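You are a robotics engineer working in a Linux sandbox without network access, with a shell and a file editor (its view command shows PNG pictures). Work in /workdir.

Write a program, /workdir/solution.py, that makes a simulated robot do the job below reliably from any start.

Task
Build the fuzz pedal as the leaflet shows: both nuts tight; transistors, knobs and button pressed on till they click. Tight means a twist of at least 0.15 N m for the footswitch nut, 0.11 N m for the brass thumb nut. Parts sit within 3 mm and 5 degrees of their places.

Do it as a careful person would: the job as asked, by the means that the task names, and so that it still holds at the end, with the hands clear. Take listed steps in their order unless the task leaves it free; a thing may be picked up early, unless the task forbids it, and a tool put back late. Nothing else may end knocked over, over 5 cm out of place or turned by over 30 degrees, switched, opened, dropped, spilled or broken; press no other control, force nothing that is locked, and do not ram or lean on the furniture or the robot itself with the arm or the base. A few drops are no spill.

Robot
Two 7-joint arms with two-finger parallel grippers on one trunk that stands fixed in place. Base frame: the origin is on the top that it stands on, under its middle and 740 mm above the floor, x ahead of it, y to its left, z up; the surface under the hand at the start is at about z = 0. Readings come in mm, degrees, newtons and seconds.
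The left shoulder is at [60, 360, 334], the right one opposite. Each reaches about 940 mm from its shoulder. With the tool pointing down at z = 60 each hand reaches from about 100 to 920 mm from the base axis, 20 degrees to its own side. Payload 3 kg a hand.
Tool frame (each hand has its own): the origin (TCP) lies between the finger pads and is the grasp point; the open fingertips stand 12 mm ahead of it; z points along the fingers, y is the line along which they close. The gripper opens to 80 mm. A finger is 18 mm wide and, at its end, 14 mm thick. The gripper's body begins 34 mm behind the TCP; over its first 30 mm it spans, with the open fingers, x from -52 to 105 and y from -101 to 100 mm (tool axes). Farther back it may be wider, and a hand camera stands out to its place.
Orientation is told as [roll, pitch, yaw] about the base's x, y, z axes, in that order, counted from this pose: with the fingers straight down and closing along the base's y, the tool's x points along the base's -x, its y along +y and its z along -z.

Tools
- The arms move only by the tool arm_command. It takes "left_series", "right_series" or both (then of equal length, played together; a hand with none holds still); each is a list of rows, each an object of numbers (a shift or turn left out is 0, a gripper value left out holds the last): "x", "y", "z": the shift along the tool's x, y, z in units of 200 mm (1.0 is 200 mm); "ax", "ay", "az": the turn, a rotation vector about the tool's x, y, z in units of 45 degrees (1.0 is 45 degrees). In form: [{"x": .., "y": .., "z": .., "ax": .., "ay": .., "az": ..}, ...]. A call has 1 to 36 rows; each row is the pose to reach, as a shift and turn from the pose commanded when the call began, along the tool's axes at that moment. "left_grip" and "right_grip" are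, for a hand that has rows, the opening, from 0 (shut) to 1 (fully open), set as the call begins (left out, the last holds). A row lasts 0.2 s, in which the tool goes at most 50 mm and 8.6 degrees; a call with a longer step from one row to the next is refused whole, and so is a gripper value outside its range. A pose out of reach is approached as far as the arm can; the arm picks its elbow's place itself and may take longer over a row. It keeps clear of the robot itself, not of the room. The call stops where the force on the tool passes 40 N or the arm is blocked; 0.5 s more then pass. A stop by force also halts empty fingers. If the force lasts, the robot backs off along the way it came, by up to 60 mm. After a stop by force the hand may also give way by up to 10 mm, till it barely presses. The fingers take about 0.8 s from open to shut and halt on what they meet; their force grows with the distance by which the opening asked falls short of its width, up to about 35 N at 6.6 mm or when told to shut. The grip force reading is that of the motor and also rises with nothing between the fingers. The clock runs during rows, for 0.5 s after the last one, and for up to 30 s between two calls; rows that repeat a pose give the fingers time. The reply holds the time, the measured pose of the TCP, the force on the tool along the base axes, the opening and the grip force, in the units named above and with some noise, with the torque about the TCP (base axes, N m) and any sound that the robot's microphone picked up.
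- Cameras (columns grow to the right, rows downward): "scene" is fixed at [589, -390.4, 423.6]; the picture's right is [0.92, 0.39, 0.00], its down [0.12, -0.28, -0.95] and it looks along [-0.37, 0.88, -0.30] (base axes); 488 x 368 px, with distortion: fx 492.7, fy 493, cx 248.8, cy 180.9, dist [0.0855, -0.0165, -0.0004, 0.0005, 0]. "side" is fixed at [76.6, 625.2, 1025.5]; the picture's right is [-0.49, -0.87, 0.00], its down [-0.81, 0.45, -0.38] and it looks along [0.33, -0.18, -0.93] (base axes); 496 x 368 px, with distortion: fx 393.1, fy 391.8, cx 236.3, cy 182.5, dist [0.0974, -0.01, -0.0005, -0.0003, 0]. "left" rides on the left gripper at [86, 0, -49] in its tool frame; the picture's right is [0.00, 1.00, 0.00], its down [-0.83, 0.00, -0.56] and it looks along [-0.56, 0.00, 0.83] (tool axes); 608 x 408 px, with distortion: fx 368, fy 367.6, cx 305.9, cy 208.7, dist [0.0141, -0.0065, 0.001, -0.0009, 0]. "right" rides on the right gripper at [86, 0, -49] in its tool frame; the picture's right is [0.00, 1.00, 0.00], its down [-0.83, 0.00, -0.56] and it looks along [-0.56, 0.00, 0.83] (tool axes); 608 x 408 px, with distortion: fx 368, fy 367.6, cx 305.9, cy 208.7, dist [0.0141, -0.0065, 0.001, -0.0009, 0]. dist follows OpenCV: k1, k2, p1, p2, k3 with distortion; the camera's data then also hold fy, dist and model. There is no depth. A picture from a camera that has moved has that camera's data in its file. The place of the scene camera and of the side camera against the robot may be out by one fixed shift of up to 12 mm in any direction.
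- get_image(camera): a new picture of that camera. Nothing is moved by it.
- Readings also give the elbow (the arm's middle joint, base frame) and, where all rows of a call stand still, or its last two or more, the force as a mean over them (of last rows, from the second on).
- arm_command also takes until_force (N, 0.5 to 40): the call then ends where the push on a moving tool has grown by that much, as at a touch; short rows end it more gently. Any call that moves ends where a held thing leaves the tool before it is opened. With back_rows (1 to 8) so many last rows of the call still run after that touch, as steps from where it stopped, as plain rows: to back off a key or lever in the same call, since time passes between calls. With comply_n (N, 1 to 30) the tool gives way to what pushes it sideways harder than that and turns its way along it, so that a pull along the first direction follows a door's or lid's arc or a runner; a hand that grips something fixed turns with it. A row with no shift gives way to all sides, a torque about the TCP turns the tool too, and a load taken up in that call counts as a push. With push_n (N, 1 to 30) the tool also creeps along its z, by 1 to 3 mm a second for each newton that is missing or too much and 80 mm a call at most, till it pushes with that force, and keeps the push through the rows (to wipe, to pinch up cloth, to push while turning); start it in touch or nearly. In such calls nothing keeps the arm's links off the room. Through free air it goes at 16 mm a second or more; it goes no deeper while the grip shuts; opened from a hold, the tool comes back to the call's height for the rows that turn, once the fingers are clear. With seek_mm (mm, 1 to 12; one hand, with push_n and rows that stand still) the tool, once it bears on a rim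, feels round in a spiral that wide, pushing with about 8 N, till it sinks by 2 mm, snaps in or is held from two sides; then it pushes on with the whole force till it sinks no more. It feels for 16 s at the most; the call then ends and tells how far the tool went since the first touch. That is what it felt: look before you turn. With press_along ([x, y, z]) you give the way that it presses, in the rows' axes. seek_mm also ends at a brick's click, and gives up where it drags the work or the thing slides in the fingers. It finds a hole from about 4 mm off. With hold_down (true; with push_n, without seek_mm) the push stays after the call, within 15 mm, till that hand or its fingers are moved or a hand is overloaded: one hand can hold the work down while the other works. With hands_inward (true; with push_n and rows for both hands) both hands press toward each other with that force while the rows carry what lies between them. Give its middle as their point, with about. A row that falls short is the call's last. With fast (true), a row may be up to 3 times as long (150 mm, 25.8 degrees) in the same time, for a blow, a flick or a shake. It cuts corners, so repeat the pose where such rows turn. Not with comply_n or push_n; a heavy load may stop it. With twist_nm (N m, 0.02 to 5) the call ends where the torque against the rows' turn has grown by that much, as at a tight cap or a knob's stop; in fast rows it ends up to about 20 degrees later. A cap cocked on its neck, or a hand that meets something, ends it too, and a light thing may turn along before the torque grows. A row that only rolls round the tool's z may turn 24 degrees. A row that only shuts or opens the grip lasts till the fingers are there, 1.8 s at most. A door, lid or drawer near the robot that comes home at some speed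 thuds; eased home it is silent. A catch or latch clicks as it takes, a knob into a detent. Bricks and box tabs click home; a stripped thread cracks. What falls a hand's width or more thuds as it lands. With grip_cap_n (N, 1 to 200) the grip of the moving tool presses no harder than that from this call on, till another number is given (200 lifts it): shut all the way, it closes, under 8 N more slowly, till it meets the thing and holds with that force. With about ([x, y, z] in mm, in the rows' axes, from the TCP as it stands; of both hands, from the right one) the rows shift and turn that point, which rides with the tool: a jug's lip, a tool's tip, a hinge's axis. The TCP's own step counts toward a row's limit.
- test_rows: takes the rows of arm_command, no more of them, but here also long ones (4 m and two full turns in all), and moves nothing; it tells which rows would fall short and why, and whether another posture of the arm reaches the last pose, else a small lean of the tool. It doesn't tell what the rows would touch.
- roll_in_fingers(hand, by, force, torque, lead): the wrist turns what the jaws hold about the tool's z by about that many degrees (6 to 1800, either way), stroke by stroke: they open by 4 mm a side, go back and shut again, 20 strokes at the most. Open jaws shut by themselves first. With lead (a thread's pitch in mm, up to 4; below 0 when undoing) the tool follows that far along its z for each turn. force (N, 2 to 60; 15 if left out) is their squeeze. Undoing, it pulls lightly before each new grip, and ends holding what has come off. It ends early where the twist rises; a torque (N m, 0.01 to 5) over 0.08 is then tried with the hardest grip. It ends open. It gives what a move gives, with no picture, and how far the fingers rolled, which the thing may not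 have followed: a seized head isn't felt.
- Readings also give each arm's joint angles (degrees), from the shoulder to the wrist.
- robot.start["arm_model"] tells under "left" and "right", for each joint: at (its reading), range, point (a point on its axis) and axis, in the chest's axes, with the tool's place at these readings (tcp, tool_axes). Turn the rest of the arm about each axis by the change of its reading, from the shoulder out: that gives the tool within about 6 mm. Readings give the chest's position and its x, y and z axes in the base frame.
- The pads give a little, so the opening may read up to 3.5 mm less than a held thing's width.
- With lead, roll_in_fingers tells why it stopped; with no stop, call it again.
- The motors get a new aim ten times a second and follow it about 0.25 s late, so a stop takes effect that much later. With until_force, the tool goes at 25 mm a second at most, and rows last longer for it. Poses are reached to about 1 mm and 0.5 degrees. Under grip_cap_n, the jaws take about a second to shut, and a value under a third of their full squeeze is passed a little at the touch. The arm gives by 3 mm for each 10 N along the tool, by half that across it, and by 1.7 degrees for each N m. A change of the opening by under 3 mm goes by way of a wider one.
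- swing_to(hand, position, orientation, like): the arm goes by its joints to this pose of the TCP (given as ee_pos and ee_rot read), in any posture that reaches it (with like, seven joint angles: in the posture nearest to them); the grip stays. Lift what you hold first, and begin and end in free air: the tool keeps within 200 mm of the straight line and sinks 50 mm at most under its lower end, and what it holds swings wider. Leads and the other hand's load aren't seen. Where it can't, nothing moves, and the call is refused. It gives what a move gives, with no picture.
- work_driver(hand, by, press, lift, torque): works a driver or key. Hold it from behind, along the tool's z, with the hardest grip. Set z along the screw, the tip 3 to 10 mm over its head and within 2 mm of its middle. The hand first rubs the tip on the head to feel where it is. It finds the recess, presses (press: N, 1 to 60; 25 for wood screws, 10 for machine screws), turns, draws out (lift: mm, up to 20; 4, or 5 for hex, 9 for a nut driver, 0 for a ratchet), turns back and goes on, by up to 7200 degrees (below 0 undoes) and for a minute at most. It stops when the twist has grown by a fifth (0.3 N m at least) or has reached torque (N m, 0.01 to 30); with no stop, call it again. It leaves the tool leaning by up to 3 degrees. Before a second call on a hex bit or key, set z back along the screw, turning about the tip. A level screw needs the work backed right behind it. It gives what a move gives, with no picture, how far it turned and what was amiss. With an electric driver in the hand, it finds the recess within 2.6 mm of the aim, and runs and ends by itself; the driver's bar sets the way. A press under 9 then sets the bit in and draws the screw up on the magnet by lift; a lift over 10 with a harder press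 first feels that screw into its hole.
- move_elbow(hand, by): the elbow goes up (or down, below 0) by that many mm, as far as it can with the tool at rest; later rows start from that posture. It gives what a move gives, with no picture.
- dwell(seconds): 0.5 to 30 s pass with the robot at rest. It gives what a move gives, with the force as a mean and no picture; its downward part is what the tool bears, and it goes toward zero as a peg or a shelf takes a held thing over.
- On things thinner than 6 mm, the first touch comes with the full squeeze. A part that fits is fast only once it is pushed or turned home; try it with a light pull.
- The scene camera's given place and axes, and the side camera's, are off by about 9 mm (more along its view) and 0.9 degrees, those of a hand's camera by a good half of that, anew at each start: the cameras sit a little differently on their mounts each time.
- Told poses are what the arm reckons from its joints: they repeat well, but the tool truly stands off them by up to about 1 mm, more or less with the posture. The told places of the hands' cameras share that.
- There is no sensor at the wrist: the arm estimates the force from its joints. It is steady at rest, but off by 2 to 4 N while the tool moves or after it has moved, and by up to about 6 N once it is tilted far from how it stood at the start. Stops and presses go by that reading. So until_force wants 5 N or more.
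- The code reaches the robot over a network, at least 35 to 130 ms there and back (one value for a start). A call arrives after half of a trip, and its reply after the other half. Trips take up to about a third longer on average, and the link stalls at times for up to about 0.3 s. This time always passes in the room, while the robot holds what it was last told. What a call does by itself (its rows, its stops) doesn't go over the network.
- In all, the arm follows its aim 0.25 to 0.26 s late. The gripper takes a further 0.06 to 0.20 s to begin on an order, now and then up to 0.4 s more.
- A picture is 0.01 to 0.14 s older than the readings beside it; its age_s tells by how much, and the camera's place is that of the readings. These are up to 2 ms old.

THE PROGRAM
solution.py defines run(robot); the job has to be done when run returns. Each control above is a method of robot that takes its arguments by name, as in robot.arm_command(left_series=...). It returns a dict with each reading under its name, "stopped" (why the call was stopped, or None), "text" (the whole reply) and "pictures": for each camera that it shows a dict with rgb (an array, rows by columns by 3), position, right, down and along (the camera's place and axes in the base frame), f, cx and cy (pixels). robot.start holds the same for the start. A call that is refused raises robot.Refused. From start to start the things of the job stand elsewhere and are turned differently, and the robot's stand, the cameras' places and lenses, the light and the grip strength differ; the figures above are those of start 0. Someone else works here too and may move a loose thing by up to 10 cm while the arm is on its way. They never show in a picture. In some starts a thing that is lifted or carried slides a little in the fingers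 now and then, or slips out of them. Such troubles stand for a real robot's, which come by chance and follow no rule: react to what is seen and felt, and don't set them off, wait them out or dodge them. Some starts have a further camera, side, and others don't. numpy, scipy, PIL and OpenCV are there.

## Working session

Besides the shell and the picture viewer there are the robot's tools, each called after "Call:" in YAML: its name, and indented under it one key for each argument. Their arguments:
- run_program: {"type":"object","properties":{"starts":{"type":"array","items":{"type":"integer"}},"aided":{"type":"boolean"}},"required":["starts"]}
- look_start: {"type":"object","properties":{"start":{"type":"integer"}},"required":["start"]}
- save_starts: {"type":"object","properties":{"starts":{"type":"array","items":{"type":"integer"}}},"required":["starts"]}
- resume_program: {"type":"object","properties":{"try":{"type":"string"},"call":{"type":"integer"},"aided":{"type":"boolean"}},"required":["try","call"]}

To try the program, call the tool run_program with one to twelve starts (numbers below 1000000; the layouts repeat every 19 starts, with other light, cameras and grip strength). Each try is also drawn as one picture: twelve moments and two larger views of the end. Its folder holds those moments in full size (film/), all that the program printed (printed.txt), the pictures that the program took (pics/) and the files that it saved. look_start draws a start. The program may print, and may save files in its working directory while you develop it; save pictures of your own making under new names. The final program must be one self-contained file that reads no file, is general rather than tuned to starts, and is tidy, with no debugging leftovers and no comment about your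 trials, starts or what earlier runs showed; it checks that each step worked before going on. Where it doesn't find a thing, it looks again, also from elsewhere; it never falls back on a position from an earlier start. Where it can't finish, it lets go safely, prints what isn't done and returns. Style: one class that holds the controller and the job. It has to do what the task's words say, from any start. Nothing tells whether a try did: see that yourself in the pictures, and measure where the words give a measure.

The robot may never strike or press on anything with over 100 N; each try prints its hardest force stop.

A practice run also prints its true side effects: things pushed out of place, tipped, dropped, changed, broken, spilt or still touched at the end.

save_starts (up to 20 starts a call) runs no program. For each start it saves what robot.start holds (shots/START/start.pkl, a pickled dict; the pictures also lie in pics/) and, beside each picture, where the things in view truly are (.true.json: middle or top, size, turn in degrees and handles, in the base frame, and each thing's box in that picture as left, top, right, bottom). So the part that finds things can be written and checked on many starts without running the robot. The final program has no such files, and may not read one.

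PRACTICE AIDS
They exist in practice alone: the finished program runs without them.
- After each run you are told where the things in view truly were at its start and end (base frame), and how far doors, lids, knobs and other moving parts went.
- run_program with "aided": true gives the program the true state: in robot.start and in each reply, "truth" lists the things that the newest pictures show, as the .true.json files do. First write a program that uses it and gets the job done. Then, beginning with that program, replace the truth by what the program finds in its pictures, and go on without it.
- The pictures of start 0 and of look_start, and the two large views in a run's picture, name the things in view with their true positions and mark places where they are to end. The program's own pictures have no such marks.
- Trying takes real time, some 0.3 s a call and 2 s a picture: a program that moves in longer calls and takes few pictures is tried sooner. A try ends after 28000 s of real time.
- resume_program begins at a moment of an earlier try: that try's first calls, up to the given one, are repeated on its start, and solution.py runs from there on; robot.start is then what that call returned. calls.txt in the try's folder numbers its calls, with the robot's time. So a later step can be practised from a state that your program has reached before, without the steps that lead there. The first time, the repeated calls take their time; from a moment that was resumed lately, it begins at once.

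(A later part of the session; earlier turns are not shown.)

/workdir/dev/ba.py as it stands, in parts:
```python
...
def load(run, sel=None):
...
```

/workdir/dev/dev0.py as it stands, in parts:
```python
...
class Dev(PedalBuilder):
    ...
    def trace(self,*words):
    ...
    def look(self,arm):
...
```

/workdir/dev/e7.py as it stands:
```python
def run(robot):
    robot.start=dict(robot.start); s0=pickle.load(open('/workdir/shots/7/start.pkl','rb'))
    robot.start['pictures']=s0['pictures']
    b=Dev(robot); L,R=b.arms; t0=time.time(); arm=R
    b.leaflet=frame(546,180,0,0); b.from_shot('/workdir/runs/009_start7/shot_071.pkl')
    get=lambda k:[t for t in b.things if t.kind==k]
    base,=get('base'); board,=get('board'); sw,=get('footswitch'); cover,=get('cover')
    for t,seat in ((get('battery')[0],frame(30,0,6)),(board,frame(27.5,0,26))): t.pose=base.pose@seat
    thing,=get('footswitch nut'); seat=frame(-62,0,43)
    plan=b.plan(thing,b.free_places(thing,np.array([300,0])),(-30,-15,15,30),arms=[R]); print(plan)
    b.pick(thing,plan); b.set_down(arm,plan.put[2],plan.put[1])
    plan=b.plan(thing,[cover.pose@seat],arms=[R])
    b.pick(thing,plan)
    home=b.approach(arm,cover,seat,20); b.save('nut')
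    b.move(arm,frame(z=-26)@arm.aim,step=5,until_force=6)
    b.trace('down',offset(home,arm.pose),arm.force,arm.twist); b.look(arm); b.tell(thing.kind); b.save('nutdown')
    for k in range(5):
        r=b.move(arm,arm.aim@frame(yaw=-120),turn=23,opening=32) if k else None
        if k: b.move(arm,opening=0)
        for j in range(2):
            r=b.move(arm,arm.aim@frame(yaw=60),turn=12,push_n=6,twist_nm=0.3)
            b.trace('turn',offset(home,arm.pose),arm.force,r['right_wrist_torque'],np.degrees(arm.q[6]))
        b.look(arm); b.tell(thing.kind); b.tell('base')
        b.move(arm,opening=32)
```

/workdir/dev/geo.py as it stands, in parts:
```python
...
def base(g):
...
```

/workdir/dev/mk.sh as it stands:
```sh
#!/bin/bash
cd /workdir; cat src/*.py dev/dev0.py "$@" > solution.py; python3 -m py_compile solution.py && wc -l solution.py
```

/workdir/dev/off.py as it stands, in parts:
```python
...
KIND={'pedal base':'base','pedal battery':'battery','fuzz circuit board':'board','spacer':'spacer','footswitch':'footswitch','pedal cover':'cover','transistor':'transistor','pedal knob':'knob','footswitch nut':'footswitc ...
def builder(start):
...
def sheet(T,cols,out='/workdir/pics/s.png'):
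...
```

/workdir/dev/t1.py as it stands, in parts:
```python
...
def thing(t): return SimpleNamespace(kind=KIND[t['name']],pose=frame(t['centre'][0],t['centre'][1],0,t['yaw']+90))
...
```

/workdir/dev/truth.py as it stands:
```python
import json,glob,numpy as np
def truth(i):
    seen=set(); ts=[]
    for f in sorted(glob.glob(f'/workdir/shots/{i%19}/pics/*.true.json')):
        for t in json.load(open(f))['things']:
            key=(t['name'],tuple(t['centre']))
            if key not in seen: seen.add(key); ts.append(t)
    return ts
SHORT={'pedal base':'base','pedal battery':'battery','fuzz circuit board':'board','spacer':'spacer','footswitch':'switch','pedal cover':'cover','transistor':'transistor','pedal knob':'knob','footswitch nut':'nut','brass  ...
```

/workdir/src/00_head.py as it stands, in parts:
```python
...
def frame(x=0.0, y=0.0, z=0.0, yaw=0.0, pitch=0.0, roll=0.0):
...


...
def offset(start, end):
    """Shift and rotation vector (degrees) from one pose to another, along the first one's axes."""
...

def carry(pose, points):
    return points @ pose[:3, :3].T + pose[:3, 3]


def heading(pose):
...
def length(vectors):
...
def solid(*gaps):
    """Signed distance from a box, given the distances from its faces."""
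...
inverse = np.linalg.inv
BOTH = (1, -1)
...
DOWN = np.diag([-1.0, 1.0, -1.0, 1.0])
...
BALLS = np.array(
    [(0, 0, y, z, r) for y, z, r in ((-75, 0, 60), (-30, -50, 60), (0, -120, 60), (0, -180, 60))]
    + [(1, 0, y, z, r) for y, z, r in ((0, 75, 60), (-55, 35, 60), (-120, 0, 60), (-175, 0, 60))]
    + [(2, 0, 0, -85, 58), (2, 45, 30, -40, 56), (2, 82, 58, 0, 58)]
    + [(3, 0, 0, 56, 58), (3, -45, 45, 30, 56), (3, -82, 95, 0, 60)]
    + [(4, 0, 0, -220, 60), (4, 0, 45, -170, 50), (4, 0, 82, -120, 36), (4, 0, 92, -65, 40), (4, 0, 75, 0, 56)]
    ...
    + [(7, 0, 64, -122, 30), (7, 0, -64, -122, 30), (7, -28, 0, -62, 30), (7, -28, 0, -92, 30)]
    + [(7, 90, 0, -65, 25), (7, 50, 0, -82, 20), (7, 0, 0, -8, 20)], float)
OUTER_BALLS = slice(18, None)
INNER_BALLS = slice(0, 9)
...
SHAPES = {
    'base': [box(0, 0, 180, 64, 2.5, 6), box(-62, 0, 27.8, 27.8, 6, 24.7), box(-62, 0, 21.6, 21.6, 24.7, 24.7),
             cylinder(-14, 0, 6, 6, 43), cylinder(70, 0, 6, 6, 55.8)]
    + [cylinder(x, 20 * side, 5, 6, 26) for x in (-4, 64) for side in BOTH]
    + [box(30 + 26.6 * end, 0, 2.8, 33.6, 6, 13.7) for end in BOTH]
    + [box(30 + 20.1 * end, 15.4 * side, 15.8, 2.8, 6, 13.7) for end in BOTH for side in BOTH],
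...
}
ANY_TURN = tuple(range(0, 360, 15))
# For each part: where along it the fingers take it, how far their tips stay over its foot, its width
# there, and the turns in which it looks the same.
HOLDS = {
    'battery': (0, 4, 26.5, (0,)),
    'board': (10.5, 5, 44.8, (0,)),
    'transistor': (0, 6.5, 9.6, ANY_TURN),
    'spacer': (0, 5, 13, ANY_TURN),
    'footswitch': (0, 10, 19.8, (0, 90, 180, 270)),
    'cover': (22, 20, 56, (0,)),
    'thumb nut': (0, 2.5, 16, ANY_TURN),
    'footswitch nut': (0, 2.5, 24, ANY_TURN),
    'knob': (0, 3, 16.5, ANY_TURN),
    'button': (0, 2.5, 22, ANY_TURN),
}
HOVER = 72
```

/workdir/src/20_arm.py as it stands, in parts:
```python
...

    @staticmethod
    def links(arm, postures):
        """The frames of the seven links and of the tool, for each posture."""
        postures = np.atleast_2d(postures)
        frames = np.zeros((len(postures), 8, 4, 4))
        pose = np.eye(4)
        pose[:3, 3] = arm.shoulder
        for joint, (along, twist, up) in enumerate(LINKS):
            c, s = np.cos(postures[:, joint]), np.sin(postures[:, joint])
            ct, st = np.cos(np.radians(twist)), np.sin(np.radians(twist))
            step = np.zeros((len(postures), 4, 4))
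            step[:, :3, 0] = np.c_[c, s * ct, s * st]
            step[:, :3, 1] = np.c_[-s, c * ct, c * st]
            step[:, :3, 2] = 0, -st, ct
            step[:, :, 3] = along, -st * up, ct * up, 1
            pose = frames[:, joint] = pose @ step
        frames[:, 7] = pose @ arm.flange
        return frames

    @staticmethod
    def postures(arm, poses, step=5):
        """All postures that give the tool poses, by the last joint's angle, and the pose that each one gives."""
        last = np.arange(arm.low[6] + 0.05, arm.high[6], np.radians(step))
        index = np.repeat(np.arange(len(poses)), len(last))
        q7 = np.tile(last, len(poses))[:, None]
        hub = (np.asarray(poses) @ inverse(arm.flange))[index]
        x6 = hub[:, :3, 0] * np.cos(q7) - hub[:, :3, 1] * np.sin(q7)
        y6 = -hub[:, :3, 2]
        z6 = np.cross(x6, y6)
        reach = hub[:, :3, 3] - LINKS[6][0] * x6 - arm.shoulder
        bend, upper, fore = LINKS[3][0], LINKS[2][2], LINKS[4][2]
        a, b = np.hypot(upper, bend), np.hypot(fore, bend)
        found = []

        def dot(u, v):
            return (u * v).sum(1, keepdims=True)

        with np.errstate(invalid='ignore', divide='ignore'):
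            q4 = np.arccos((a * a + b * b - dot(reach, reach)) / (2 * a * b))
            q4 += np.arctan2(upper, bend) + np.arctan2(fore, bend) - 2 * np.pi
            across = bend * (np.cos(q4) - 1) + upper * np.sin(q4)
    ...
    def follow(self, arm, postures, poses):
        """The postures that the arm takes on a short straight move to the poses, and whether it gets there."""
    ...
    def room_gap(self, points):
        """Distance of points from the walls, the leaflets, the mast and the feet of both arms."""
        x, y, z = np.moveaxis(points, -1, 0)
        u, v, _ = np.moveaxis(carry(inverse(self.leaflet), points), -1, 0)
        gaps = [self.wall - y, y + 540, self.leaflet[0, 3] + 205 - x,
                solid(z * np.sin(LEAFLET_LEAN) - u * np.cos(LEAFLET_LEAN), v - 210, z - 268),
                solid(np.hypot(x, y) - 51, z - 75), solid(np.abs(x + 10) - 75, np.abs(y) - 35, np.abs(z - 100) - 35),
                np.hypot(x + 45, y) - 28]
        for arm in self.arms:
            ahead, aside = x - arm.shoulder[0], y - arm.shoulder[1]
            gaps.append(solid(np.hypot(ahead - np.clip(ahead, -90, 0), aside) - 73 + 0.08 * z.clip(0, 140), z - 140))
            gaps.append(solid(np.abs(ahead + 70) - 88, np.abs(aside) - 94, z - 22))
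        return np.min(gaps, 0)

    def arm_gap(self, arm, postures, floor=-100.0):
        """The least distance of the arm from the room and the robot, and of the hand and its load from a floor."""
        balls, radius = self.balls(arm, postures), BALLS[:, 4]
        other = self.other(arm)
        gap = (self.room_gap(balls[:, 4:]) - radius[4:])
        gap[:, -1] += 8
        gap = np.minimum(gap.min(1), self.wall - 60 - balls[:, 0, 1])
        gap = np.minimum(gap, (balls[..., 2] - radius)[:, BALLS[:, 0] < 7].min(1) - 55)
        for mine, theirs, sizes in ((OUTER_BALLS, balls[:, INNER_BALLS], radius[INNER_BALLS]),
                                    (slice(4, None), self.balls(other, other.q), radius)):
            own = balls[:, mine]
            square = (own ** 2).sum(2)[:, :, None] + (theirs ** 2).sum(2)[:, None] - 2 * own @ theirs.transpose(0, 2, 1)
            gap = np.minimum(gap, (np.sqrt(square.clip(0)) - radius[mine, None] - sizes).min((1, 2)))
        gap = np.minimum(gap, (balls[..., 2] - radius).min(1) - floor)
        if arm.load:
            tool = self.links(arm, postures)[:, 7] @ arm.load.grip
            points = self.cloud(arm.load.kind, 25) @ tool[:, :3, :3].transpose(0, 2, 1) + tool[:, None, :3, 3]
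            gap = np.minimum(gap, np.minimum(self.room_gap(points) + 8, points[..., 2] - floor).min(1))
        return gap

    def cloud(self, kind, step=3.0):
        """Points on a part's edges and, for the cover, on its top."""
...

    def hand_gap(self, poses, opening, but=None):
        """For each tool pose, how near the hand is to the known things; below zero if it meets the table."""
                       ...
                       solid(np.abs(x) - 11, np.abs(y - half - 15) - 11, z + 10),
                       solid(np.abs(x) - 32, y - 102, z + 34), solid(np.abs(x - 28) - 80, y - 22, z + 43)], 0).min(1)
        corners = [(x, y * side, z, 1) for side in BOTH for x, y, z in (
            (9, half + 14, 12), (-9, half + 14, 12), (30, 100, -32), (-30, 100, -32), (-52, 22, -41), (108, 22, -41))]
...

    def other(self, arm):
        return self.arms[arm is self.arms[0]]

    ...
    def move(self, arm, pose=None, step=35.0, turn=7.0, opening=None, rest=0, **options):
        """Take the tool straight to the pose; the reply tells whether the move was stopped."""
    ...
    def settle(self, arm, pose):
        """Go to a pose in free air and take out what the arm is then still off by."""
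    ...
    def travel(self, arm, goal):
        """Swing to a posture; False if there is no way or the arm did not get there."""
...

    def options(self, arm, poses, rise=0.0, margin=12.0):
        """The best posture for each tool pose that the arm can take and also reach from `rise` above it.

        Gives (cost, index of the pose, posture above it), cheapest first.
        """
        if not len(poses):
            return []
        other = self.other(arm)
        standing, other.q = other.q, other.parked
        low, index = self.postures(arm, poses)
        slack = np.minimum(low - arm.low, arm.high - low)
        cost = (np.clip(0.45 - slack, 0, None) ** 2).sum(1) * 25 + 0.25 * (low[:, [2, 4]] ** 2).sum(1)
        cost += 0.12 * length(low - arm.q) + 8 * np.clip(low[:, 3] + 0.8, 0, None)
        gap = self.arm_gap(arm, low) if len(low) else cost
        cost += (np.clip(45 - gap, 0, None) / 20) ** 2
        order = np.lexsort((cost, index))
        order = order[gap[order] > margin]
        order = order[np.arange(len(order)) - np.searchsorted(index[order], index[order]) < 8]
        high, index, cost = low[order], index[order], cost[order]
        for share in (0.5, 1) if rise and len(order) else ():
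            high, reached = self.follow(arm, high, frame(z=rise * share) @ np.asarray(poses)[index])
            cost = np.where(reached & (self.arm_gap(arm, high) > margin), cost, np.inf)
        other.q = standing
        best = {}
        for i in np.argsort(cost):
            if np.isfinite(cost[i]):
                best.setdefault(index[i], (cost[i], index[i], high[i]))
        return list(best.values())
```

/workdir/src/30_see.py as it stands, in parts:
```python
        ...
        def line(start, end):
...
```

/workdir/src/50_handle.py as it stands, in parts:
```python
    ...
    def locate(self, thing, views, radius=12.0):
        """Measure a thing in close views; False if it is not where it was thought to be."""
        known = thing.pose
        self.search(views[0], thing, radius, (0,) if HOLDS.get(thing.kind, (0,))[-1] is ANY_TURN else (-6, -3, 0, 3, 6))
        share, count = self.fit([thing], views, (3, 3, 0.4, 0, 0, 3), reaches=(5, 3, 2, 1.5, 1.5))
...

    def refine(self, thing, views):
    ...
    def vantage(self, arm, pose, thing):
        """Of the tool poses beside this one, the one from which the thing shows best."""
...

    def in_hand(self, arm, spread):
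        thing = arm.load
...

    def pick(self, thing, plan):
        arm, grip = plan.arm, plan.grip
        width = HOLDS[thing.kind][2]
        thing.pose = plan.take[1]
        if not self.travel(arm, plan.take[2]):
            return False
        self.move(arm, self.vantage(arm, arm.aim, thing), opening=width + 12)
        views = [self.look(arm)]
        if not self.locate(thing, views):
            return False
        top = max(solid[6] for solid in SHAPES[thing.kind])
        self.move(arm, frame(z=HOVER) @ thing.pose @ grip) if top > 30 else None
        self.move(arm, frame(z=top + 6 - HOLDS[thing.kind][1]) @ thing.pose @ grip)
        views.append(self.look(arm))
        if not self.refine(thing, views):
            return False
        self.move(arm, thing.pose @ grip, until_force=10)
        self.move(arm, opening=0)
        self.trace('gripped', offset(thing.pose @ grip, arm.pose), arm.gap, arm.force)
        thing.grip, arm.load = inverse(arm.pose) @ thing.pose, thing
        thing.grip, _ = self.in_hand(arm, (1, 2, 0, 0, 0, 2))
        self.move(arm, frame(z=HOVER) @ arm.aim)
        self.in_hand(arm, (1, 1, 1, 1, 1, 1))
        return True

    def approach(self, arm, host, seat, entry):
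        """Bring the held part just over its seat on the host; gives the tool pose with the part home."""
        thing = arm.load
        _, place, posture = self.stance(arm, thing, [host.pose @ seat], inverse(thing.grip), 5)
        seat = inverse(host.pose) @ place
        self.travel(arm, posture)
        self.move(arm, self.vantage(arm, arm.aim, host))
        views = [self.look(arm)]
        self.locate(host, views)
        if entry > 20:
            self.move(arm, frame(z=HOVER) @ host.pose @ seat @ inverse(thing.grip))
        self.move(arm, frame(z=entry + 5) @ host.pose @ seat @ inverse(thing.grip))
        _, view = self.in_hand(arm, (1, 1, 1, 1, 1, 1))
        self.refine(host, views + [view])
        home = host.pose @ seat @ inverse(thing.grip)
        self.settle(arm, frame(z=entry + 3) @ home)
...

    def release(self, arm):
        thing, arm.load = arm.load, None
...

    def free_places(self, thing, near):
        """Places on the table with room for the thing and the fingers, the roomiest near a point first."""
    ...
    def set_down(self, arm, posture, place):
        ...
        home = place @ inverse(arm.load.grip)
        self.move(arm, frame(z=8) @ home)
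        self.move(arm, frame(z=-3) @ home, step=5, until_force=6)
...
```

```bash
cd /workdir; python3 - <<'EOF'
s=open('/workdir/src/00_head.py').read()
s=s.replace("+ [(7, 90, 0, -65, 25), (7, 50, 0, -82, 20), (7, 0, 0, -8, 20)], float)","+ [(7, 93, 0, -72, 25), (7, 50, 0, -100, 20), (7, 0, 0, -8, 20)], float)\nHAND_CORNERS = np.array([(-52, y, z) for y in (-22, 0, 22) for z in (-46, -100)] + [(93.5, 0, -48), (112, 0, -80)]\n                        + [(x, y, -38) for x in (-28, 28) for y in range(-100, 101, 25)])")
s=s[:s.index("ANY_TURN =")]+'''ANY_TURN = tuple(range(0, 360, 15))
SYMMETRY = {'base': (0,), 'battery': (0,), 'board': (0,), 'cover': (0,), 'footswitch': (0, 90, 180, 270)}
# How a part is held: where (x, y), how far the fingertips stay over its foot, its width there, and the
# hand's turns. The first hold is for fitting the part, the others only for fetching it from a tight corner.
HOLDS = {
    'base': [(-14, 0, 28, 6, ANY_TURN[::2]), (-62, 0, 10, 27.8, (0, 90, 180, 270))],
    'battery': [(0, 0, 4, 26.5, (0, 180)), (0, 0, 4, 48, (90, 270)), (14, 0, 4, 26.5, (0, 180)), (-14, 0, 4, 26.5, (0, 180))],
    'board': [(10.5, 0, 5, 44.8, (0, 180))] + [(10.5, 14.5 * side, 20, 6, ANY_TURN[::2]) for side in BOTH],
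    'transistor': [(0, 0, 6.5, 9.6, (0,)), (0, 0, 2, 9.6, (0,))],
    'spacer': [(0, 0, 5, 13, (0,)), (0, 0, 2, 13, (0,))],
    'footswitch': [(0, 0, 10, 19.8, (0,)), (0, 0, 28, 11.8, (0, 22, 45, 68))],
    'cover': [(22, 0, 20, 56, (0, 180)), (-22, 0, 20, 56, (0, 180))],
    'thumb nut': [(0, 0, 2.5, 16, (0,))],
    'footswitch nut': [(0, 0, 2.5, 24, (0,))],
    'knob': [(0, 0, 3, 16.5, (0,))],
    'button': [(0, 0, 2.5, 22, (0,))],
}
# Leans of the hand, each with how far the part then stands ahead of the grasp point.
LEANS = [(0, 0), (-18, 0), (20, 0), (-34, 0), (40, 0), (-34, 4), (55, 3), (-34, 7), (55, 7)]
HOVER = 72
'''
open('/workdir/src/00_head.py','w').write(s)

s=open('/workdir/src/20_arm.py').read()
s=s.replace('''                solid(np.hypot(x, y) - 51, z - 75), solid(np.abs(x + 10) - 75, np.abs(y) - 35, np.abs(z - 100) - 35),
                np.hypot(x + 45, y) - 28]''','''                solid(np.hypot(x, y) - 50, z - 70), solid(np.abs(x + 24) - 96, np.abs(y) - 28, np.abs(z - 92) - 16),
                np.hypot(x + 15 + 0.1 * z, y) - 28]''')
a=s.index("    def arm_gap("); e=s.index("    def cloud(")
s=s[:a]+'''    def tool_gap(self, poses, load=None, floor=-100.0):
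        """The least distance of the hand and its load from the room, and from the zone that the robot keeps free."""
        hand = BALLS[BALLS[:, 0] == 7]
        balls, corners = carry(poses, hand[:, 1:4]), carry(poses, HAND_CORNERS)
        gaps = np.minimum(self.room_gap(balls), balls[..., 2] - floor) - hand[:, 4]
        gaps[:, -1] += 10
        gaps = [gaps] + [length(corners[..., :2] - arm.shoulder[:2] * (0.9, 0.98)) - 89 for arm in self.arms]
        if load:
            points = carry(poses @ load.grip, self.cloud(load.kind, 25))
            gaps.append(np.minimum(self.room_gap(points) + 8, points[..., 2] - floor))
        return np.hstack(gaps).min(1)

    def arm_gap(self, arm, postures, floor=-100.0):
        """The least distance of the arm from the room and the robot, and of the hand and its load from a floor."""
        balls, radius = self.balls(arm, postures), BALLS[:, 4]
        other, limb = self.other(arm), (BALLS[:, 0] > 0) & (BALLS[:, 0] < 7)
        gap = (np.minimum(self.room_gap(balls[:, limb]), balls[:, limb, 2] - 45) - radius[limb]).min(1)
        gap = np.minimum(gap, self.wall - 60 - balls[:, 0, 1])
        for mine, theirs, sizes in ((OUTER_BALLS, balls[:, INNER_BALLS], radius[INNER_BALLS] + 8),
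                                    (slice(4, None), self.balls(other, other.q), radius + 5)):
            own = balls[:, mine]
            square = (own ** 2).sum(2)[:, :, None] + (theirs ** 2).sum(2)[:, None] - 2 * own @ theirs.transpose(0, 2, 1)
            gap = np.minimum(gap, (np.sqrt(square.clip(0)) - radius[mine, None] - sizes).min((1, 2)))
        return np.minimum(gap, self.tool_gap(self.links(arm, postures)[:, 7], arm.load, floor))

'''+s[e:]
a=s.index("        corners = [(x, y * side, z, 1)"); e=s.index("    def other(")
s=s[:a]+'''        corners = np.vstack([HAND_CORNERS] + [(x, side * (half + 14), 12) for x in (-9, 9) for side in BOTH])
        return np.where(carry(poses, corners)[..., 2].min(1) > 1, gaps, -1.0)

'''+s[e:]
s=s.replace("solid(np.abs(x - 28) - 80, y - 22, z + 43)]","solid(np.abs(x - 26) - 78, y - 22, z + 46)]")
a=s.index("    def options(")
s=s[:a]+'''    def options(self, arm, poses, rise=0.0, margin=12.0):
        """The best posture for each tool pose that the arm can take and also reach from `rise` above it.

        Gives (cost, index of the pose, posture above it), cheapest first.
        """
        poses = np.reshape(poses, (-1, 4, 4))
        free = np.flatnonzero(self.tool_gap(poses) > margin) if len(poses) else []
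        if not len(free):
            return []
        low, index = self.postures(arm, poses[free], 5 if len(free) < 40 else 10)
        if not len(low):
            return []
        other, index = self.other(arm), free[index]
        standing, other.q = other.q, other.parked
        slack = np.minimum(low - arm.low, arm.high - low)
        cost = (np.clip(0.45 - slack, 0, None) ** 2).sum(1) * 25 + 0.25 * (low[:, [2, 4]] ** 2).sum(1)
        cost += 0.12 * length(low - arm.q) + 8 * np.clip(low[:, 3] + 0.8, 0, None)
        gap = np.concatenate([self.arm_gap(arm, low[start:start + 1000]) for start in range(0, len(low), 1000)])
        cost += (np.clip(45 - gap, 0, None) / 20) ** 2
        order = np.lexsort((cost, index))
        order = order[gap[order] > margin]
        order = order[np.arange(len(order)) - np.searchsorted(index[order], index[order]) < 8]
        high, index, cost = low[order], index[order], cost[order]
        for share in (0.5, 1) if rise and len(order) else ():
            high, reached = self.follow(arm, high, above(poses[index], rise * share))
            cost = np.where(reached & (self.arm_gap(arm, high) > margin), cost, np.inf)
        other.q = standing
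        best = {}
        for i in np.argsort(cost):
            if np.isfinite(cost[i]):
                best.setdefault(index[i], (cost[i], index[i], high[i]))
        return list(best.values())
'''
open('/workdir/src/20_arm.py','w').write(s)
s=open('/workdir/src/00_head.py').read()
s=s.replace('''    return points @ pose[:3, :3].T + pose[:3, 3]
''','''    moved = points @ np.swapaxes(pose[..., :3, :3], -1, -2)
    return moved + (pose[:3, 3] if pose.ndim == 2 else pose[:, None, :3, 3])


def above(pose, rise):
    """The tool pose drawn back along the fingers till it is so much higher."""
    pose = np.array(pose)
    pose[..., :3, 3] += pose[..., :3, 2] * rise / np.minimum(pose[..., 2:3, 2], -0.5)
    return pose
''')
open('/workdir/src/00_head.py','w').write(s)

s=open('/workdir/src/50_handle.py').read()
a=s.index("    @staticmethod\n    def grips("); e=s.index("    def in_hand(")
s=s[:a]+'''    @staticmethod
    def grips(kind, fetching=False):
        """The ways to hold a part: the tool's pose in its frame, the width between the pads, and a cost."""
        found = []
        for number, (x, y, tips, width, turns) in enumerate(HOLDS[kind][:None if fetching else 1]):
            for lean, ahead in LEANS[:None if fetching else 1]:
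                tool = frame(ahead * np.sign(lean)) @ DOWN @ frame(pitch=lean)
                height = max(tips - carry(tool, np.array([(9, 0, 12), (-9, 0, 12)]))[:, 2].min(),
                             2.5 - carry(tool, HAND_CORNERS)[:, 2].min())
                found += [SimpleNamespace(pose=frame(x, y, height, turn) @ tool, width=width,
                                          cost=abs(lean) / 20 + ahead + 0.3 * number) for turn in turns]
        return found

    def stances(self, arm, thing, places, grips, play):
        """For each grip that allows it, the best way to hold the thing at one of the places."""
        places = [place @ frame(yaw=turn) for place in places for turn in SYMMETRY.get(thing.kind, ANY_TURN)]
        poses, gaps = [], []
        for grip in grips:
            poses.append(np.array(places) @ grip.pose)
            gaps.append(np.min([self.hand_gap(above(poses[-1], rise), grip.width + play, thing)
                                for rise in ((0, 10, 25) if grip.pose[2, 2] > -0.99 else (0,))], 0))
        poses, gaps = np.vstack(poses), np.concatenate(gaps)
        free = np.flatnonzero(gaps > 0.7)
        found = [(cost + 6 / (gaps[free[i]] + 1), *divmod(free[i], len(places)), posture)
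                 for cost, i, posture in self.options(arm, poses[free], HOVER)]
        return {number: SimpleNamespace(cost=cost, place=places[place], posture=posture)
                for cost, number, place, posture in sorted(found, key=lambda option: -option[0])}

    def plan(self, thing, places, fetching=False):
        """The cheapest way to take the thing and to put it at one of the places with the same grip."""
        plans = []
        for arm in self.arms:
            grips = self.grips(thing.kind, fetching)
            takes = self.stances(arm, thing, [thing.pose], grips, 10)
            for number in sorted(takes, key=lambda number: takes[number].cost + grips[number].cost)[:3]:
                for put in self.stances(arm, thing, places, [grips[number]], 5).values():
                    idle = np.abs(arm.q - arm.parked).max() < 0.3
                    cost = grips[number].cost + takes[number].cost + put.cost + 1.5 * idle + 3 * (not arm.calibrated)
                    plans.append(SimpleNamespace(cost=cost, arm=arm, grip=grips[number], take=takes[number], put=put))
        return min(plans, key=lambda plan: plan.cost, default=None)

'''+s[e:]
open('/workdir/src/50_handle.py','w').write(s)
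EOF
cat >> dev/off.py <<'EOF'
def world(start):
    b=builder(start); T=truth(start); s=start%19
    b.wall={2:650,17:650,0:850,18:850}.get(s,550)
    for t in T:
        if t['name']=='pedal leaflet': b.leaflet=frame(*t['centre'][:2],0,t['yaw']+90)@frame(-96.5)
        if t['name'] in KIND: b.things.append(SimpleNamespace(kind=KIND[t['name']],pose=frame(t['centre'][0],t['centre'][1],0,t['yaw']+90)))
    for a in b.arms: a.calibrated=True
    return b
SEATS=[('battery',30,0,6),('board',27.5,0,26),('transistor',10,13.5,27.65),('transistor',10,-13.5,27.65),('spacer',-14,0,27.65),('spacer',70,0,27.65),('footswitch',-62,0,18),('cover',0,0,6),('thumb nut',70,0,49),('footswitch nut',-62,0,49),('knob',38,14.5,50),('knob',38,-14.5,50),('button',-62,0,60)]
EOF
cat > dev/t5.py <<'EOF'
exec(open('/workdir/dev/off.py').read())
for s in map(int,sys.argv[1:]) if sys.argv[1:] else range(19):
    b=world(s); base=[t for t in b.things if t.kind=='base'][0]; done=[]; out=[]; t0=time.time()
    for a in b.arms: a.q=a.parked
    for kind,x,y,z in SEATS:
        T=[t for t in b.things if t.kind==kind and not any(t is d for d in done)]
        if not T: out.append(kind+' MISSING'); continue
        t=T[0]; seat=base.pose@frame(x,y,z); p=b.plan(t,[seat]); d=t.pose[:2,3]-(60,360)
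        where=f'{t.pose[:2,3]} d{length(d):.0f} az{np.degrees(np.arctan2(d[1],d[0])):.0f}'
        if not p:
            f=b.plan(t,b.free_places(t,base.pose[:3,3]),True)
            if f:
                t.pose=f.put.place; p=b.plan(t,[seat]); out.append(f'\n   {kind} {where} relay {f.arm.name} cost {f.cost:.1f} lean {np.degrees(np.arcsin(f.grip.pose[2,0])):.0f} at {f.grip.pose[:3,3]} then {p and p.arm.name}\n  ')
            else: out.append(f'\n   {kind} {where} IMPOSSIBLE\n  ')
        else: out.append(f'{p.arm.name[0]}{p.cost:.0f}')
        if p: p.arm.q=p.put.posture; o=b.other(p.arm); o.q=o.parked
        t.pose=seat; done.append(t)
    print(s,*out,f'({time.time()-t0:.0f}s)')
EOF
python3 dev/t5.py
```

```text
0 l7 l6 l6 l6 
   spacer [439. 615.] d457 az34 IMPOSSIBLE
   l5 
   footswitch [213. 314.] d160 az-17 relay right cost 3.7 lean -18 at [ 0.    0.   42.19] then None
   l5 l7 l5 l7 l6 l5 (3s)
1 r4 r1 r2 r2 r3 
   spacer [97. 52.] d310 az-83 relay right cost 4.8 lean -34 at [ 0.    0.   19.98] then right
   
   footswitch [495. -82.] d620 az-45 relay right cost 1.8 lean -18 at [ 0.    0.   42.19] then right
   r1 r2 
   footswitch nut [494. 486.] d452 az16 relay left cost 4.2 lean -18 at [ 0.    0.   16.69] then right
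   r3 r6 r2 (8s)
2 
   battery [438. 264.] d390 az-14 IMPOSSIBLE
   l7 
   transistor [209. 416.] d159 az21 relay left cost 5.5 lean -18 at [ 0.    0.   20.69] then right
   
   transistor [496. 196.] d466 az-21 IMPOSSIBLE
   r1 
   spacer [477. 159.] d463 az-26 IMPOSSIBLE
   r2 
   cover [459. 393.] d400 az5 IMPOSSIBLE
   l7 
   footswitch nut [444. 525.] d418 az23 IMPOSSIBLE
   
   knob [135. 436.] d107 az45 IMPOSSIBLE
   
   knob [183. 267.] d154 az-37 relay right cost 5.1 lean -18 at [ 0.    0.   17.19] then right
   l7 (6s)
3 
   battery [435. 274.] d385 az-13 relay left cost 3.9 lean 0 at [ 0.  0. 16.] then right
   r1 r2 
   transistor [473. 194.] d445 az-22 relay right cost 2.7 lean -18 at [ 0.    0.   20.69] then right
   r1 r2 r4 l6 r5 r2 
   knob [248. 457.] d212 az27 relay right cost 3.6 lean -34 at [ 0.    0.   17.98] then right
   
   knob [ 97. 189.] d175 az-78 relay right cost 2.5 lean -18 at [ 0.    0.   17.19] then right
   
   button [195. 306.] d145 az-22 relay right cost 6.7 lean 20 at [ 0.    0.   16.85] then right
   (12s)
4 r6 r3 r2 r3 
   spacer [195. 294.] d150 az-26 relay right cost 2.5 lean -18 at [ 0.    0.   19.19] then right
   r2 r2 l5 l9 r4 r2 r2 r2 (6s)
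5 r4 r2 r4 r2 r2 r1 r2 r1 r5 
   footswitch nut [199. 395.] d143 az14 relay right cost 3.6 lean -34 at [ 0.    0.   17.48] then right
   l5 r3 r1 (5s)
6 l4 l1 r4 
   transistor [499. -97.] d634 az-46 relay right cost 2.1 lean -18 at [ 0.    0.   20.69] then right
   r2 r2 r2 r1 r3 
   footswitch nut [ 98. 219.] d146 az-75 relay right cost 3.7 lean -18 at [ 0.    0.   16.69] then right
   l4 l2 r3 (6s)
7 r4 r1 r3 r2 r1 r3 r2 r1 r2 
   footswitch nut [ 89. 228.] d135 az-78 relay right cost 4.9 lean -34 at [ 0.    0.   17.48] then right
   r2 
   knob [175. 314.] d124 az-22 relay right cost 4.7 lean -34 at [ 0.    0.   17.98] then right
   l5 (5s)
8 r4 r1 r2 r2 r1 r1 r3 
   cover [317. 283.] d268 az-17 relay right cost 1.4 lean 0 at [-22.   0.  32.] then right
   r2 
   footswitch nut [141. 195.] d184 az-64 IMPOSSIBLE
   
   knob [116. 245.] d128 az-64 IMPOSSIBLE
   r2 l7 (3s)
9 
   battery [421. -17.] d522 az-46 relay left cost 2.2 lean 0 at [ 0.  0. 16.] then None
   
   board [310. 127.] d342 az-43 relay right cost 2.4 lean 0 at [10.5  0.  17. ] then None
   l9 l7 
   spacer [191. 178.] d224 az-54 relay right cost 2.3 lean 0 at [ 0.  0. 17.] then None
   
   spacer [257.  31.] d383 az-59 relay left cost 1.3 lean 0 at [ 0.  0. 17.] then None
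   
   footswitch [206. -71.] d455 az-71 relay left cost 1.1 lean 0 at [ 0.  0. 22.] then None
   
   cover [356. 280.] d307 az-15 relay left cost 2.1 lean 0 at [22.  0. 32.] then None
   
   thumb nut [238. 218.] d228 az-39 relay right cost 2.2 lean 0 at [ 0.   0.  14.5] then None
   
   footswitch nut [217. 359.] d157 az-0 relay right cost 4.3 lean -18 at [ 0.    0.   16.69] then None
   
   knob [363. 187.] d349 az-30 relay left cost 2.2 lean 20 at [ 0.    0.   17.35] then None
   l7 
   button [415. 166.] d405 az-29 relay left cost 1.9 lean 0 at [ 0.   0.  14.5] then None
   (21s)
10 r4 r3 r3 r3 r1 r2 
   footswitch [421. 107.] d441 az-35 relay right cost 0.5 lean 0 at [ 0.  0. 22.] then None
   r1 l8 
   footswitch nut [234. 340.] d175 az-7 relay right cost 3.1 lean 0 at [ 0.   0.  14.5] then None
   r3 l9 
   button [412. 377.] d352 az3 relay left cost 2.1 lean 20 at [ 0.    0.   16.85] then None
   (7s)
11 r5 r1 
   transistor [41. 68.] d293 az-94 relay right cost 5.1 lean -34 at [ 0.    0.   21.48] then right
   r3 r3 
   spacer [164. 294.] d123 az-32 relay right cost 10.0 lean -34 at [-4.    0.   19.98] then right
   r3 l7 l6 
   footswitch nut [318. 487.] d288 az26 relay left cost 4.8 lean -18 at [ 0.    0.   16.69] then right
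   r3 
   knob [484. 127.] d484 az-29 relay right cost 2.4 lean -18 at [ 0.    0.   17.19] then right
   
   button [209. 374.] d150 az5 relay right cost 2.6 lean -18 at [ 0.    0.   16.69] then right
   (9s)
12 r4 r1 r3 r3 r1 r1 r2 r1 l7 
   footswitch nut [370. 487.] d335 az22 relay left cost 4.0 lean -18 at [ 0.    0.   16.69] then right
   r1 r3 
   button [168. 347.] d109 az-7 relay right cost 12.4 lean -34 at [-7.    0.   17.48] then right
   (4s)
13 
   battery [168. 268.] d142 az-40 relay right cost 10.6 lean -34 at [-14.     0.    18.98] then right
   r1 r2 r2 r2 r3 r2 r1 r3 r3 l6 l4 l7 (3s)
14 r4 
   board [174.  58.] d323 az-69 relay right cost 0.8 lean 0 at [10.5 14.5 32. ] then right
   r2 r3 r2 
   spacer [142. 212.] d169 az-61 relay right cost 1.7 lean -18 at [ 0.    0.   19.19] then right
   r2 r3 
   thumb nut [567. 449.] d515 az10 IMPOSSIBLE
   l8 l4 
   knob [194. 446.] d159 az33 IMPOSSIBLE
   
   button [496. 230.] d455 az-17 IMPOSSIBLE
   (7s)
15 r4 
   board [185. 264.] d158 az-38 relay right cost 1.6 lean 0 at [10.5 14.5 32. ] then right
   r2 r3 r1 r1 r2 r2 r2 r2 r2 
   knob [233. 418.] d182 az19 relay right cost 3.1 lean -34 at [ 0.    0.   17.98] then right
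   l8 (6s)
16 r4 r2 r3 r4 r3 
   spacer [263. 157.] d287 az-45 relay right cost 0.5 lean 0 at [ 0.  0. 17.] then None
   
   footswitch [166.   5.] d370 az-73 relay right cost 1.4 lean 0 at [ 0.  0. 22.] then None
   
   cover [359. 478.] d321 az22 IMPOSSIBLE
   
   thumb nut [421. 408.] d364 az8 relay right cost 2.7 lean 20 at [ 0.    0.   16.85] then None
   r5 
   knob [428. 351.] d368 az-1 relay right cost 1.7 lean -18 at [ 0.    0.   17.19] then right
   r1 r3 (14s)
17 
   battery [111. 216.] d153 az-70 relay right cost 5.8 lean -18 at [ 0.    0.   18.19] then right
   
   board [148. 551.] d210 az65 relay left cost 8.8 lean -18 at [10.5  14.5  34.19] then right
   
   transistor [157. 294.] d117 az-34 IMPOSSIBLE
   r2 r3 r1 l11 r4 l8 
   footswitch nut [161. 409.] d112 az26 IMPOSSIBLE
   l7 l7 l8 (3s)
18 
   battery [350. 322.] d292 az-7 relay left cost 4.2 lean 20 at [ 0.    0.   18.35] then None
   
   board [180. 375.] d121 az7 relay right cost 6.8 lean -18 at [ 10.5  -14.5   34.19] then None
   transistor MISSING transistor MISSING l7 l7 l2 
   cover [140. 627.] d279 az73 relay left cost 3.4 lean 0 at [22.  0. 32.] then None
   l5 l4 l2 l3 l2 (3s)
```

```bash
cd /workdir; cat > dev/t6.py <<'EOF'
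exec(open('/workdir/dev/off.py').read())
S=3.0
T=[]
for s in map(int,sys.argv[1:]):
    b=world(s); im=np.full((330,420,3),255,np.uint8)
    px=lambda p:(int((b.wall+20-p[1])/2.0),int((620-p[0])/2.0))
    for t in b.things:
        for p in carry(t.pose,b.cloud(t.kind)): cv2.circle(im,px(p),0,(0,0,0))
        cv2.putText(im,t.kind[:2]+t.kind.split()[-1][:1]*(' ' in t.kind),px(t.pose[:3,3]-(0,12,0)),0,0.35,(0,0,255))
    for a in b.arms: cv2.circle(im,px(a.shoulder),36,(255,0,0)); cv2.circle(im,px(a.shoulder),52,(255,200,200))
    cv2.circle(im,px((0,0)),25,(255,0,0)); cv2.line(im,px((0,b.wall)),px((700,b.wall)),(255,0,0))
    cv2.line(im,px(carry(b.leaflet,np.array([0,210,0.]))),px(carry(b.leaflet,np.array([0,-210,0.]))),(0,150,0),2)
    cv2.putText(im,str(s),(380,20),0,0.6,(0,0,0)); im[-1]=0; im[:,-1]=0; T.append(im)
    print(s,b.leaflet[:2,3],heading(b.leaflet),len(b.things))
sheet(T,4)
EOF
python3 dev/t6.py 0 1 2 3 4 5 6 7 8 9 10 11 12 13 14 15 16 17 18
```

```text
0 [450. 600.] 0.0 14
1 [525.5 141. ] 0.0 14
2 [450. 600.] 0.0 14
3 [504.56 217.63] 2.0 14
4 [520.5  96. ] 0.0 14
5 [523.5 170. ] 0.0 14
6 [512.74 143.27] 4.0 14
7 [516.51 174.32] 1.0 14
8 [514.5 180. ] 0.0 14
9 [523.51 238.32] 1.0 14
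10 [526.5 183. ] 0.0 14
11 [515.5 170. ] 0.0 14
12 [511.63 171.05] -3.0000000000000004 14
13 [523.5 170. ] 0.0 14
14 [523.5 170. ] 0.0 14
15 [514.63 175.95] 3.0000000000000004 14
16 [516.5  52. ] 0.0 14
17 [473.5 270. ] 0.0 14
18 [523.5 470. ] 0.0 12
```

View /workdir/pics/s.png

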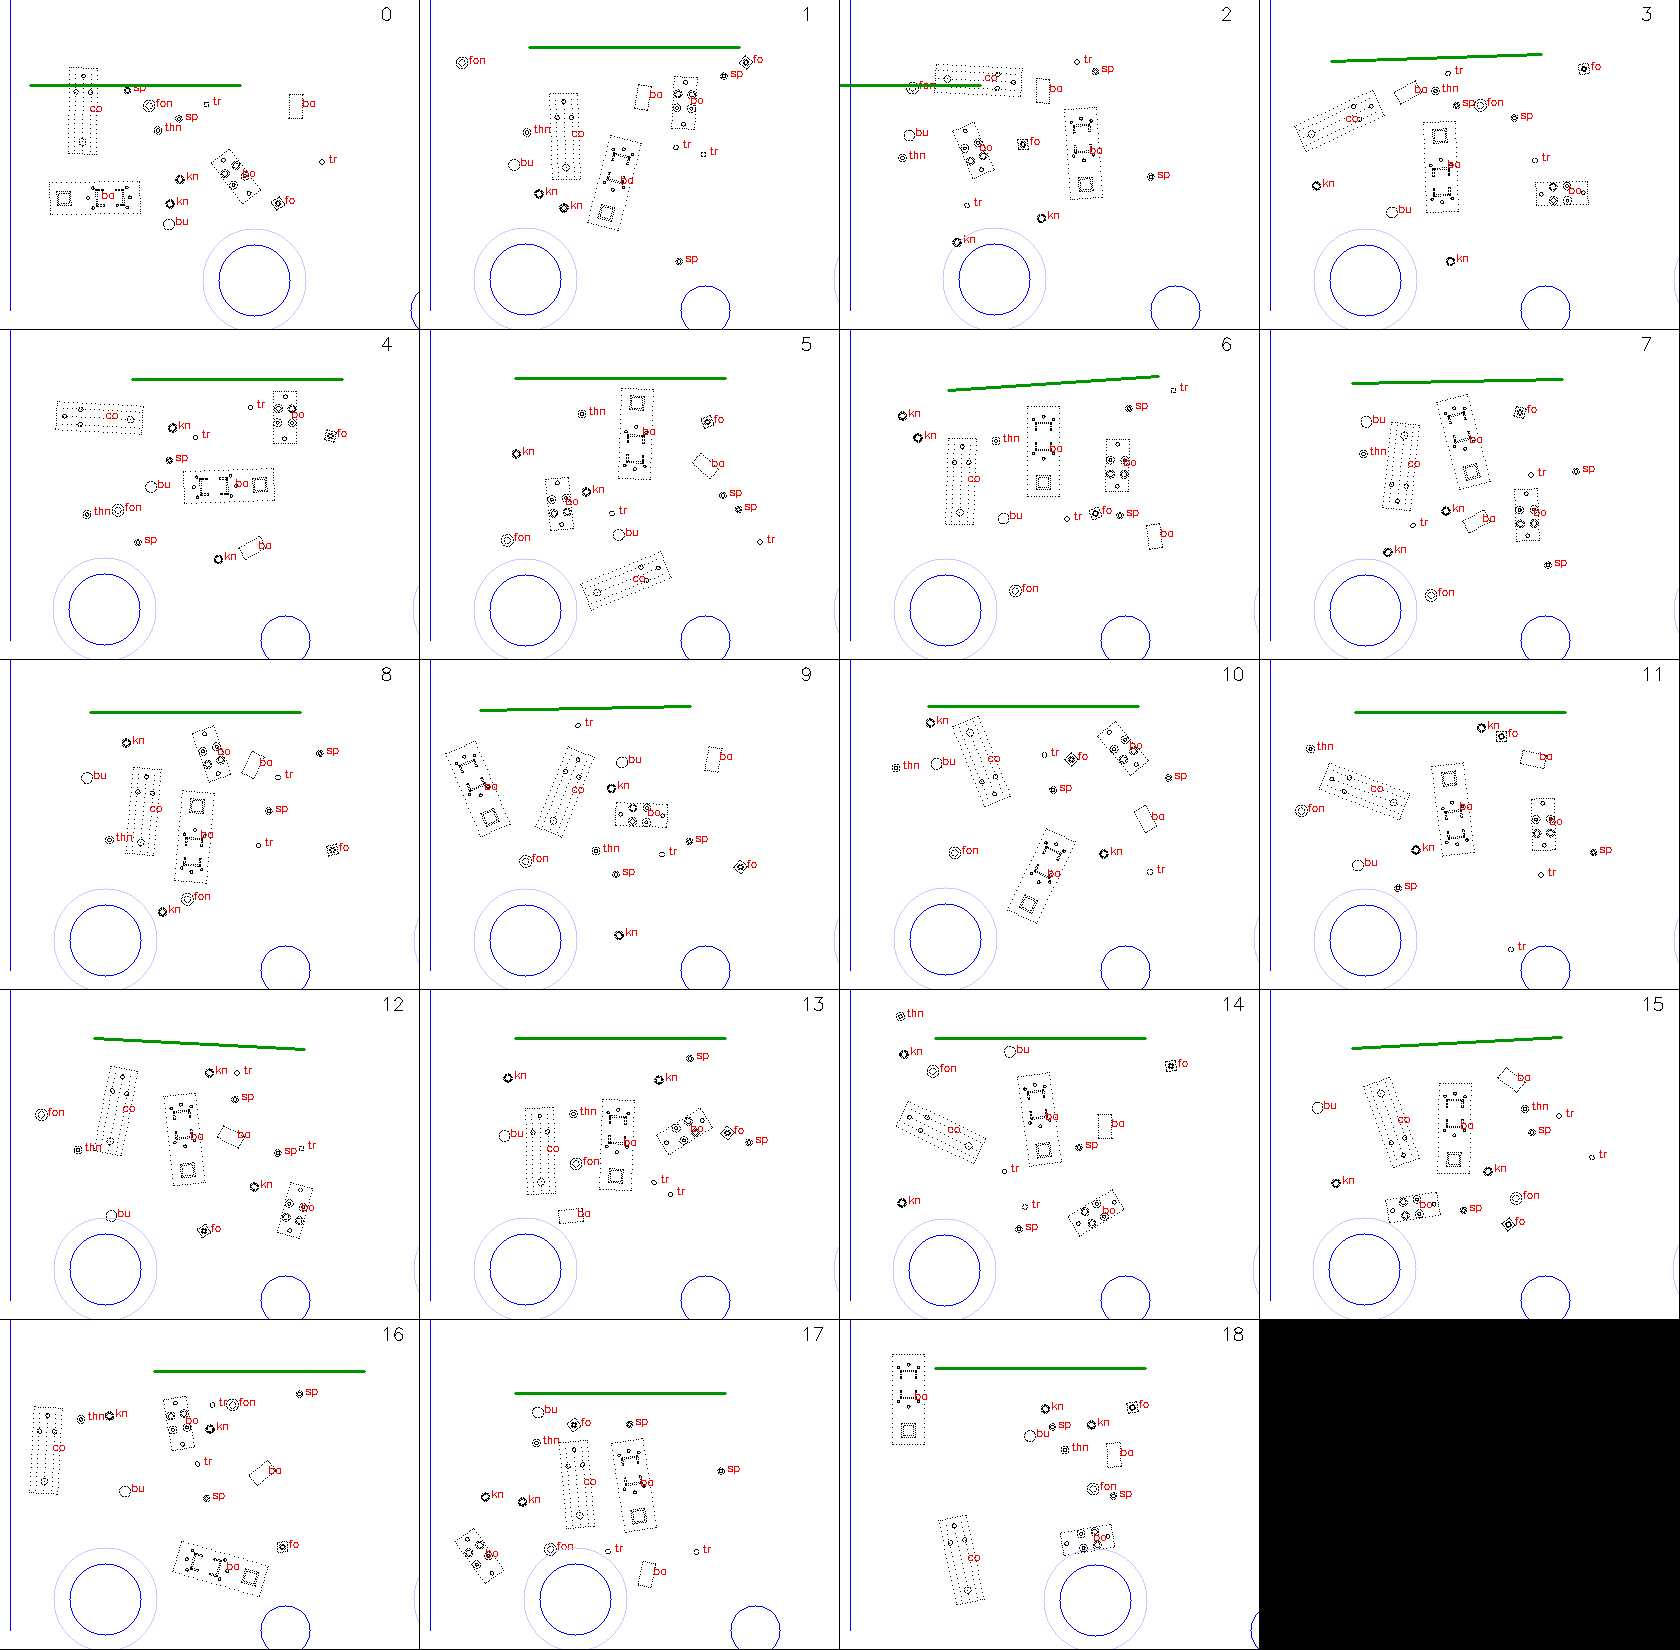

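```bash
cd /workdir; python3 - <<'EOF'
s=open('/workdir/src/50_handle.py').read()
a=s.index("    def pick("); e=s.index("    def release(")
s=s[:a]+'''    def pick(self, thing, plan):
        arm, grip, width = plan.arm, plan.grip.pose, plan.grip.width
        thing.pose = plan.take.place
        if not self.travel(arm, plan.take.posture):
            return False
        hover = arm.aim
        self.move(arm, self.vantage(arm, hover, thing), opening=width + 10)
        views = [self.look(arm)]
        if not self.locate(thing, views):
            return False
        top = max(solid[6] for solid in SHAPES[thing.kind])
        if top > 30 or grip[2, 2] > -0.99:
            self.move(arm, above(thing.pose @ grip, HOVER))
        self.move(arm, above(thing.pose @ grip, top + 20 - grip[2, 3]))
        views.append(self.look(arm))
        if not self.refine(thing, views):
            return False
        self.move(arm, thing.pose @ grip, until_force=10)
        self.move(arm, opening=0)
        self.trace('gripped', offset(thing.pose @ grip, arm.pose), arm.gap, arm.force)
        thing.grip, arm.load = inverse(arm.pose) @ thing.pose, thing
        thing.grip, _ = self.in_hand(arm, (1, 2, 0, 0, 0, 2))
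        self.move(arm, above(arm.aim, HOVER))
        self.in_hand(arm, (1, 1, 1, 1, 1, 1))
        return True

    def held(self, arm):
        return [SimpleNamespace(pose=inverse(arm.load.grip), width=arm.gap)]

    def approach(self, arm, host, seat, entry):
        """Bring the held part just over its seat on the host; gives the tool pose with the part home."""
        thing = arm.load
        stance = self.stances(arm, thing, [host.pose @ seat], self.held(arm), 5)[0]
        seat = inverse(host.pose) @ stance.place
        self.travel(arm, stance.posture)
        self.move(arm, self.vantage(arm, arm.aim, host))
        views = [self.look(arm)]
        self.locate(host, views)
        if entry > 20:
            self.move(arm, frame(z=HOVER) @ host.pose @ seat @ inverse(thing.grip))
        self.move(arm, frame(z=entry + 5) @ host.pose @ seat @ inverse(thing.grip))
        _, view = self.in_hand(arm, (1, 1, 1, 1, 1, 1))
        self.refine(host, views + [view])
        home = host.pose @ seat @ inverse(thing.grip)
        self.settle(arm, frame(z=entry + 3) @ home)
        self.trace('over', offset(home, arm.pose))
        return home

'''+s[e:]
s=s.replace("        self.move(arm, frame(z=HOVER) @ arm.aim)\n\n    def free_places","        self.move(arm, above(arm.aim, HOVER))\n\n    def free_places")
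s=s.replace("self.move(arm, frame(z=8) @ home)","self.move(arm, above(home, 8))")
s=s.replace("(0,) if HOLDS.get(thing.kind, (0,))[-1] is ANY_TURN else (-6, -3, 0, 3, 6)","(-6, -3, 0, 3, 6) if thing.kind in SYMMETRY else (0,)")
open('/workdir/src/50_handle.py','w').write(s)
s=open('/workdir/dev/e7.py').read()
s=s.replace("plan=b.plan(thing,b.free_places(thing,np.array([300,0])),(-30,-15,15,30),arms=[R]); print(plan)","plan=b.plan(thing,b.free_places(thing,np.array([300,0])),True); print(plan.grip,plan.arm.name)")
s=s.replace("plan.put[2],plan.put[1]","plan.put.posture,plan.put.place").replace(",arms=[R])",")")
open('/workdir/dev/e7.py','w').write(s)
s=open('/workdir/dev/off.py').read()
s=s.replace("    for a in b.arms: a.calibrated=True","    if s in (0,2): b.leaflet=frame(523,b.wall-380)\n    for a in b.arms: a.calibrated=True")
open('/workdir/dev/off.py','w').write(s)
EOF
dev/mk.sh dev/e7.py
```

```text
954 solution.py
```

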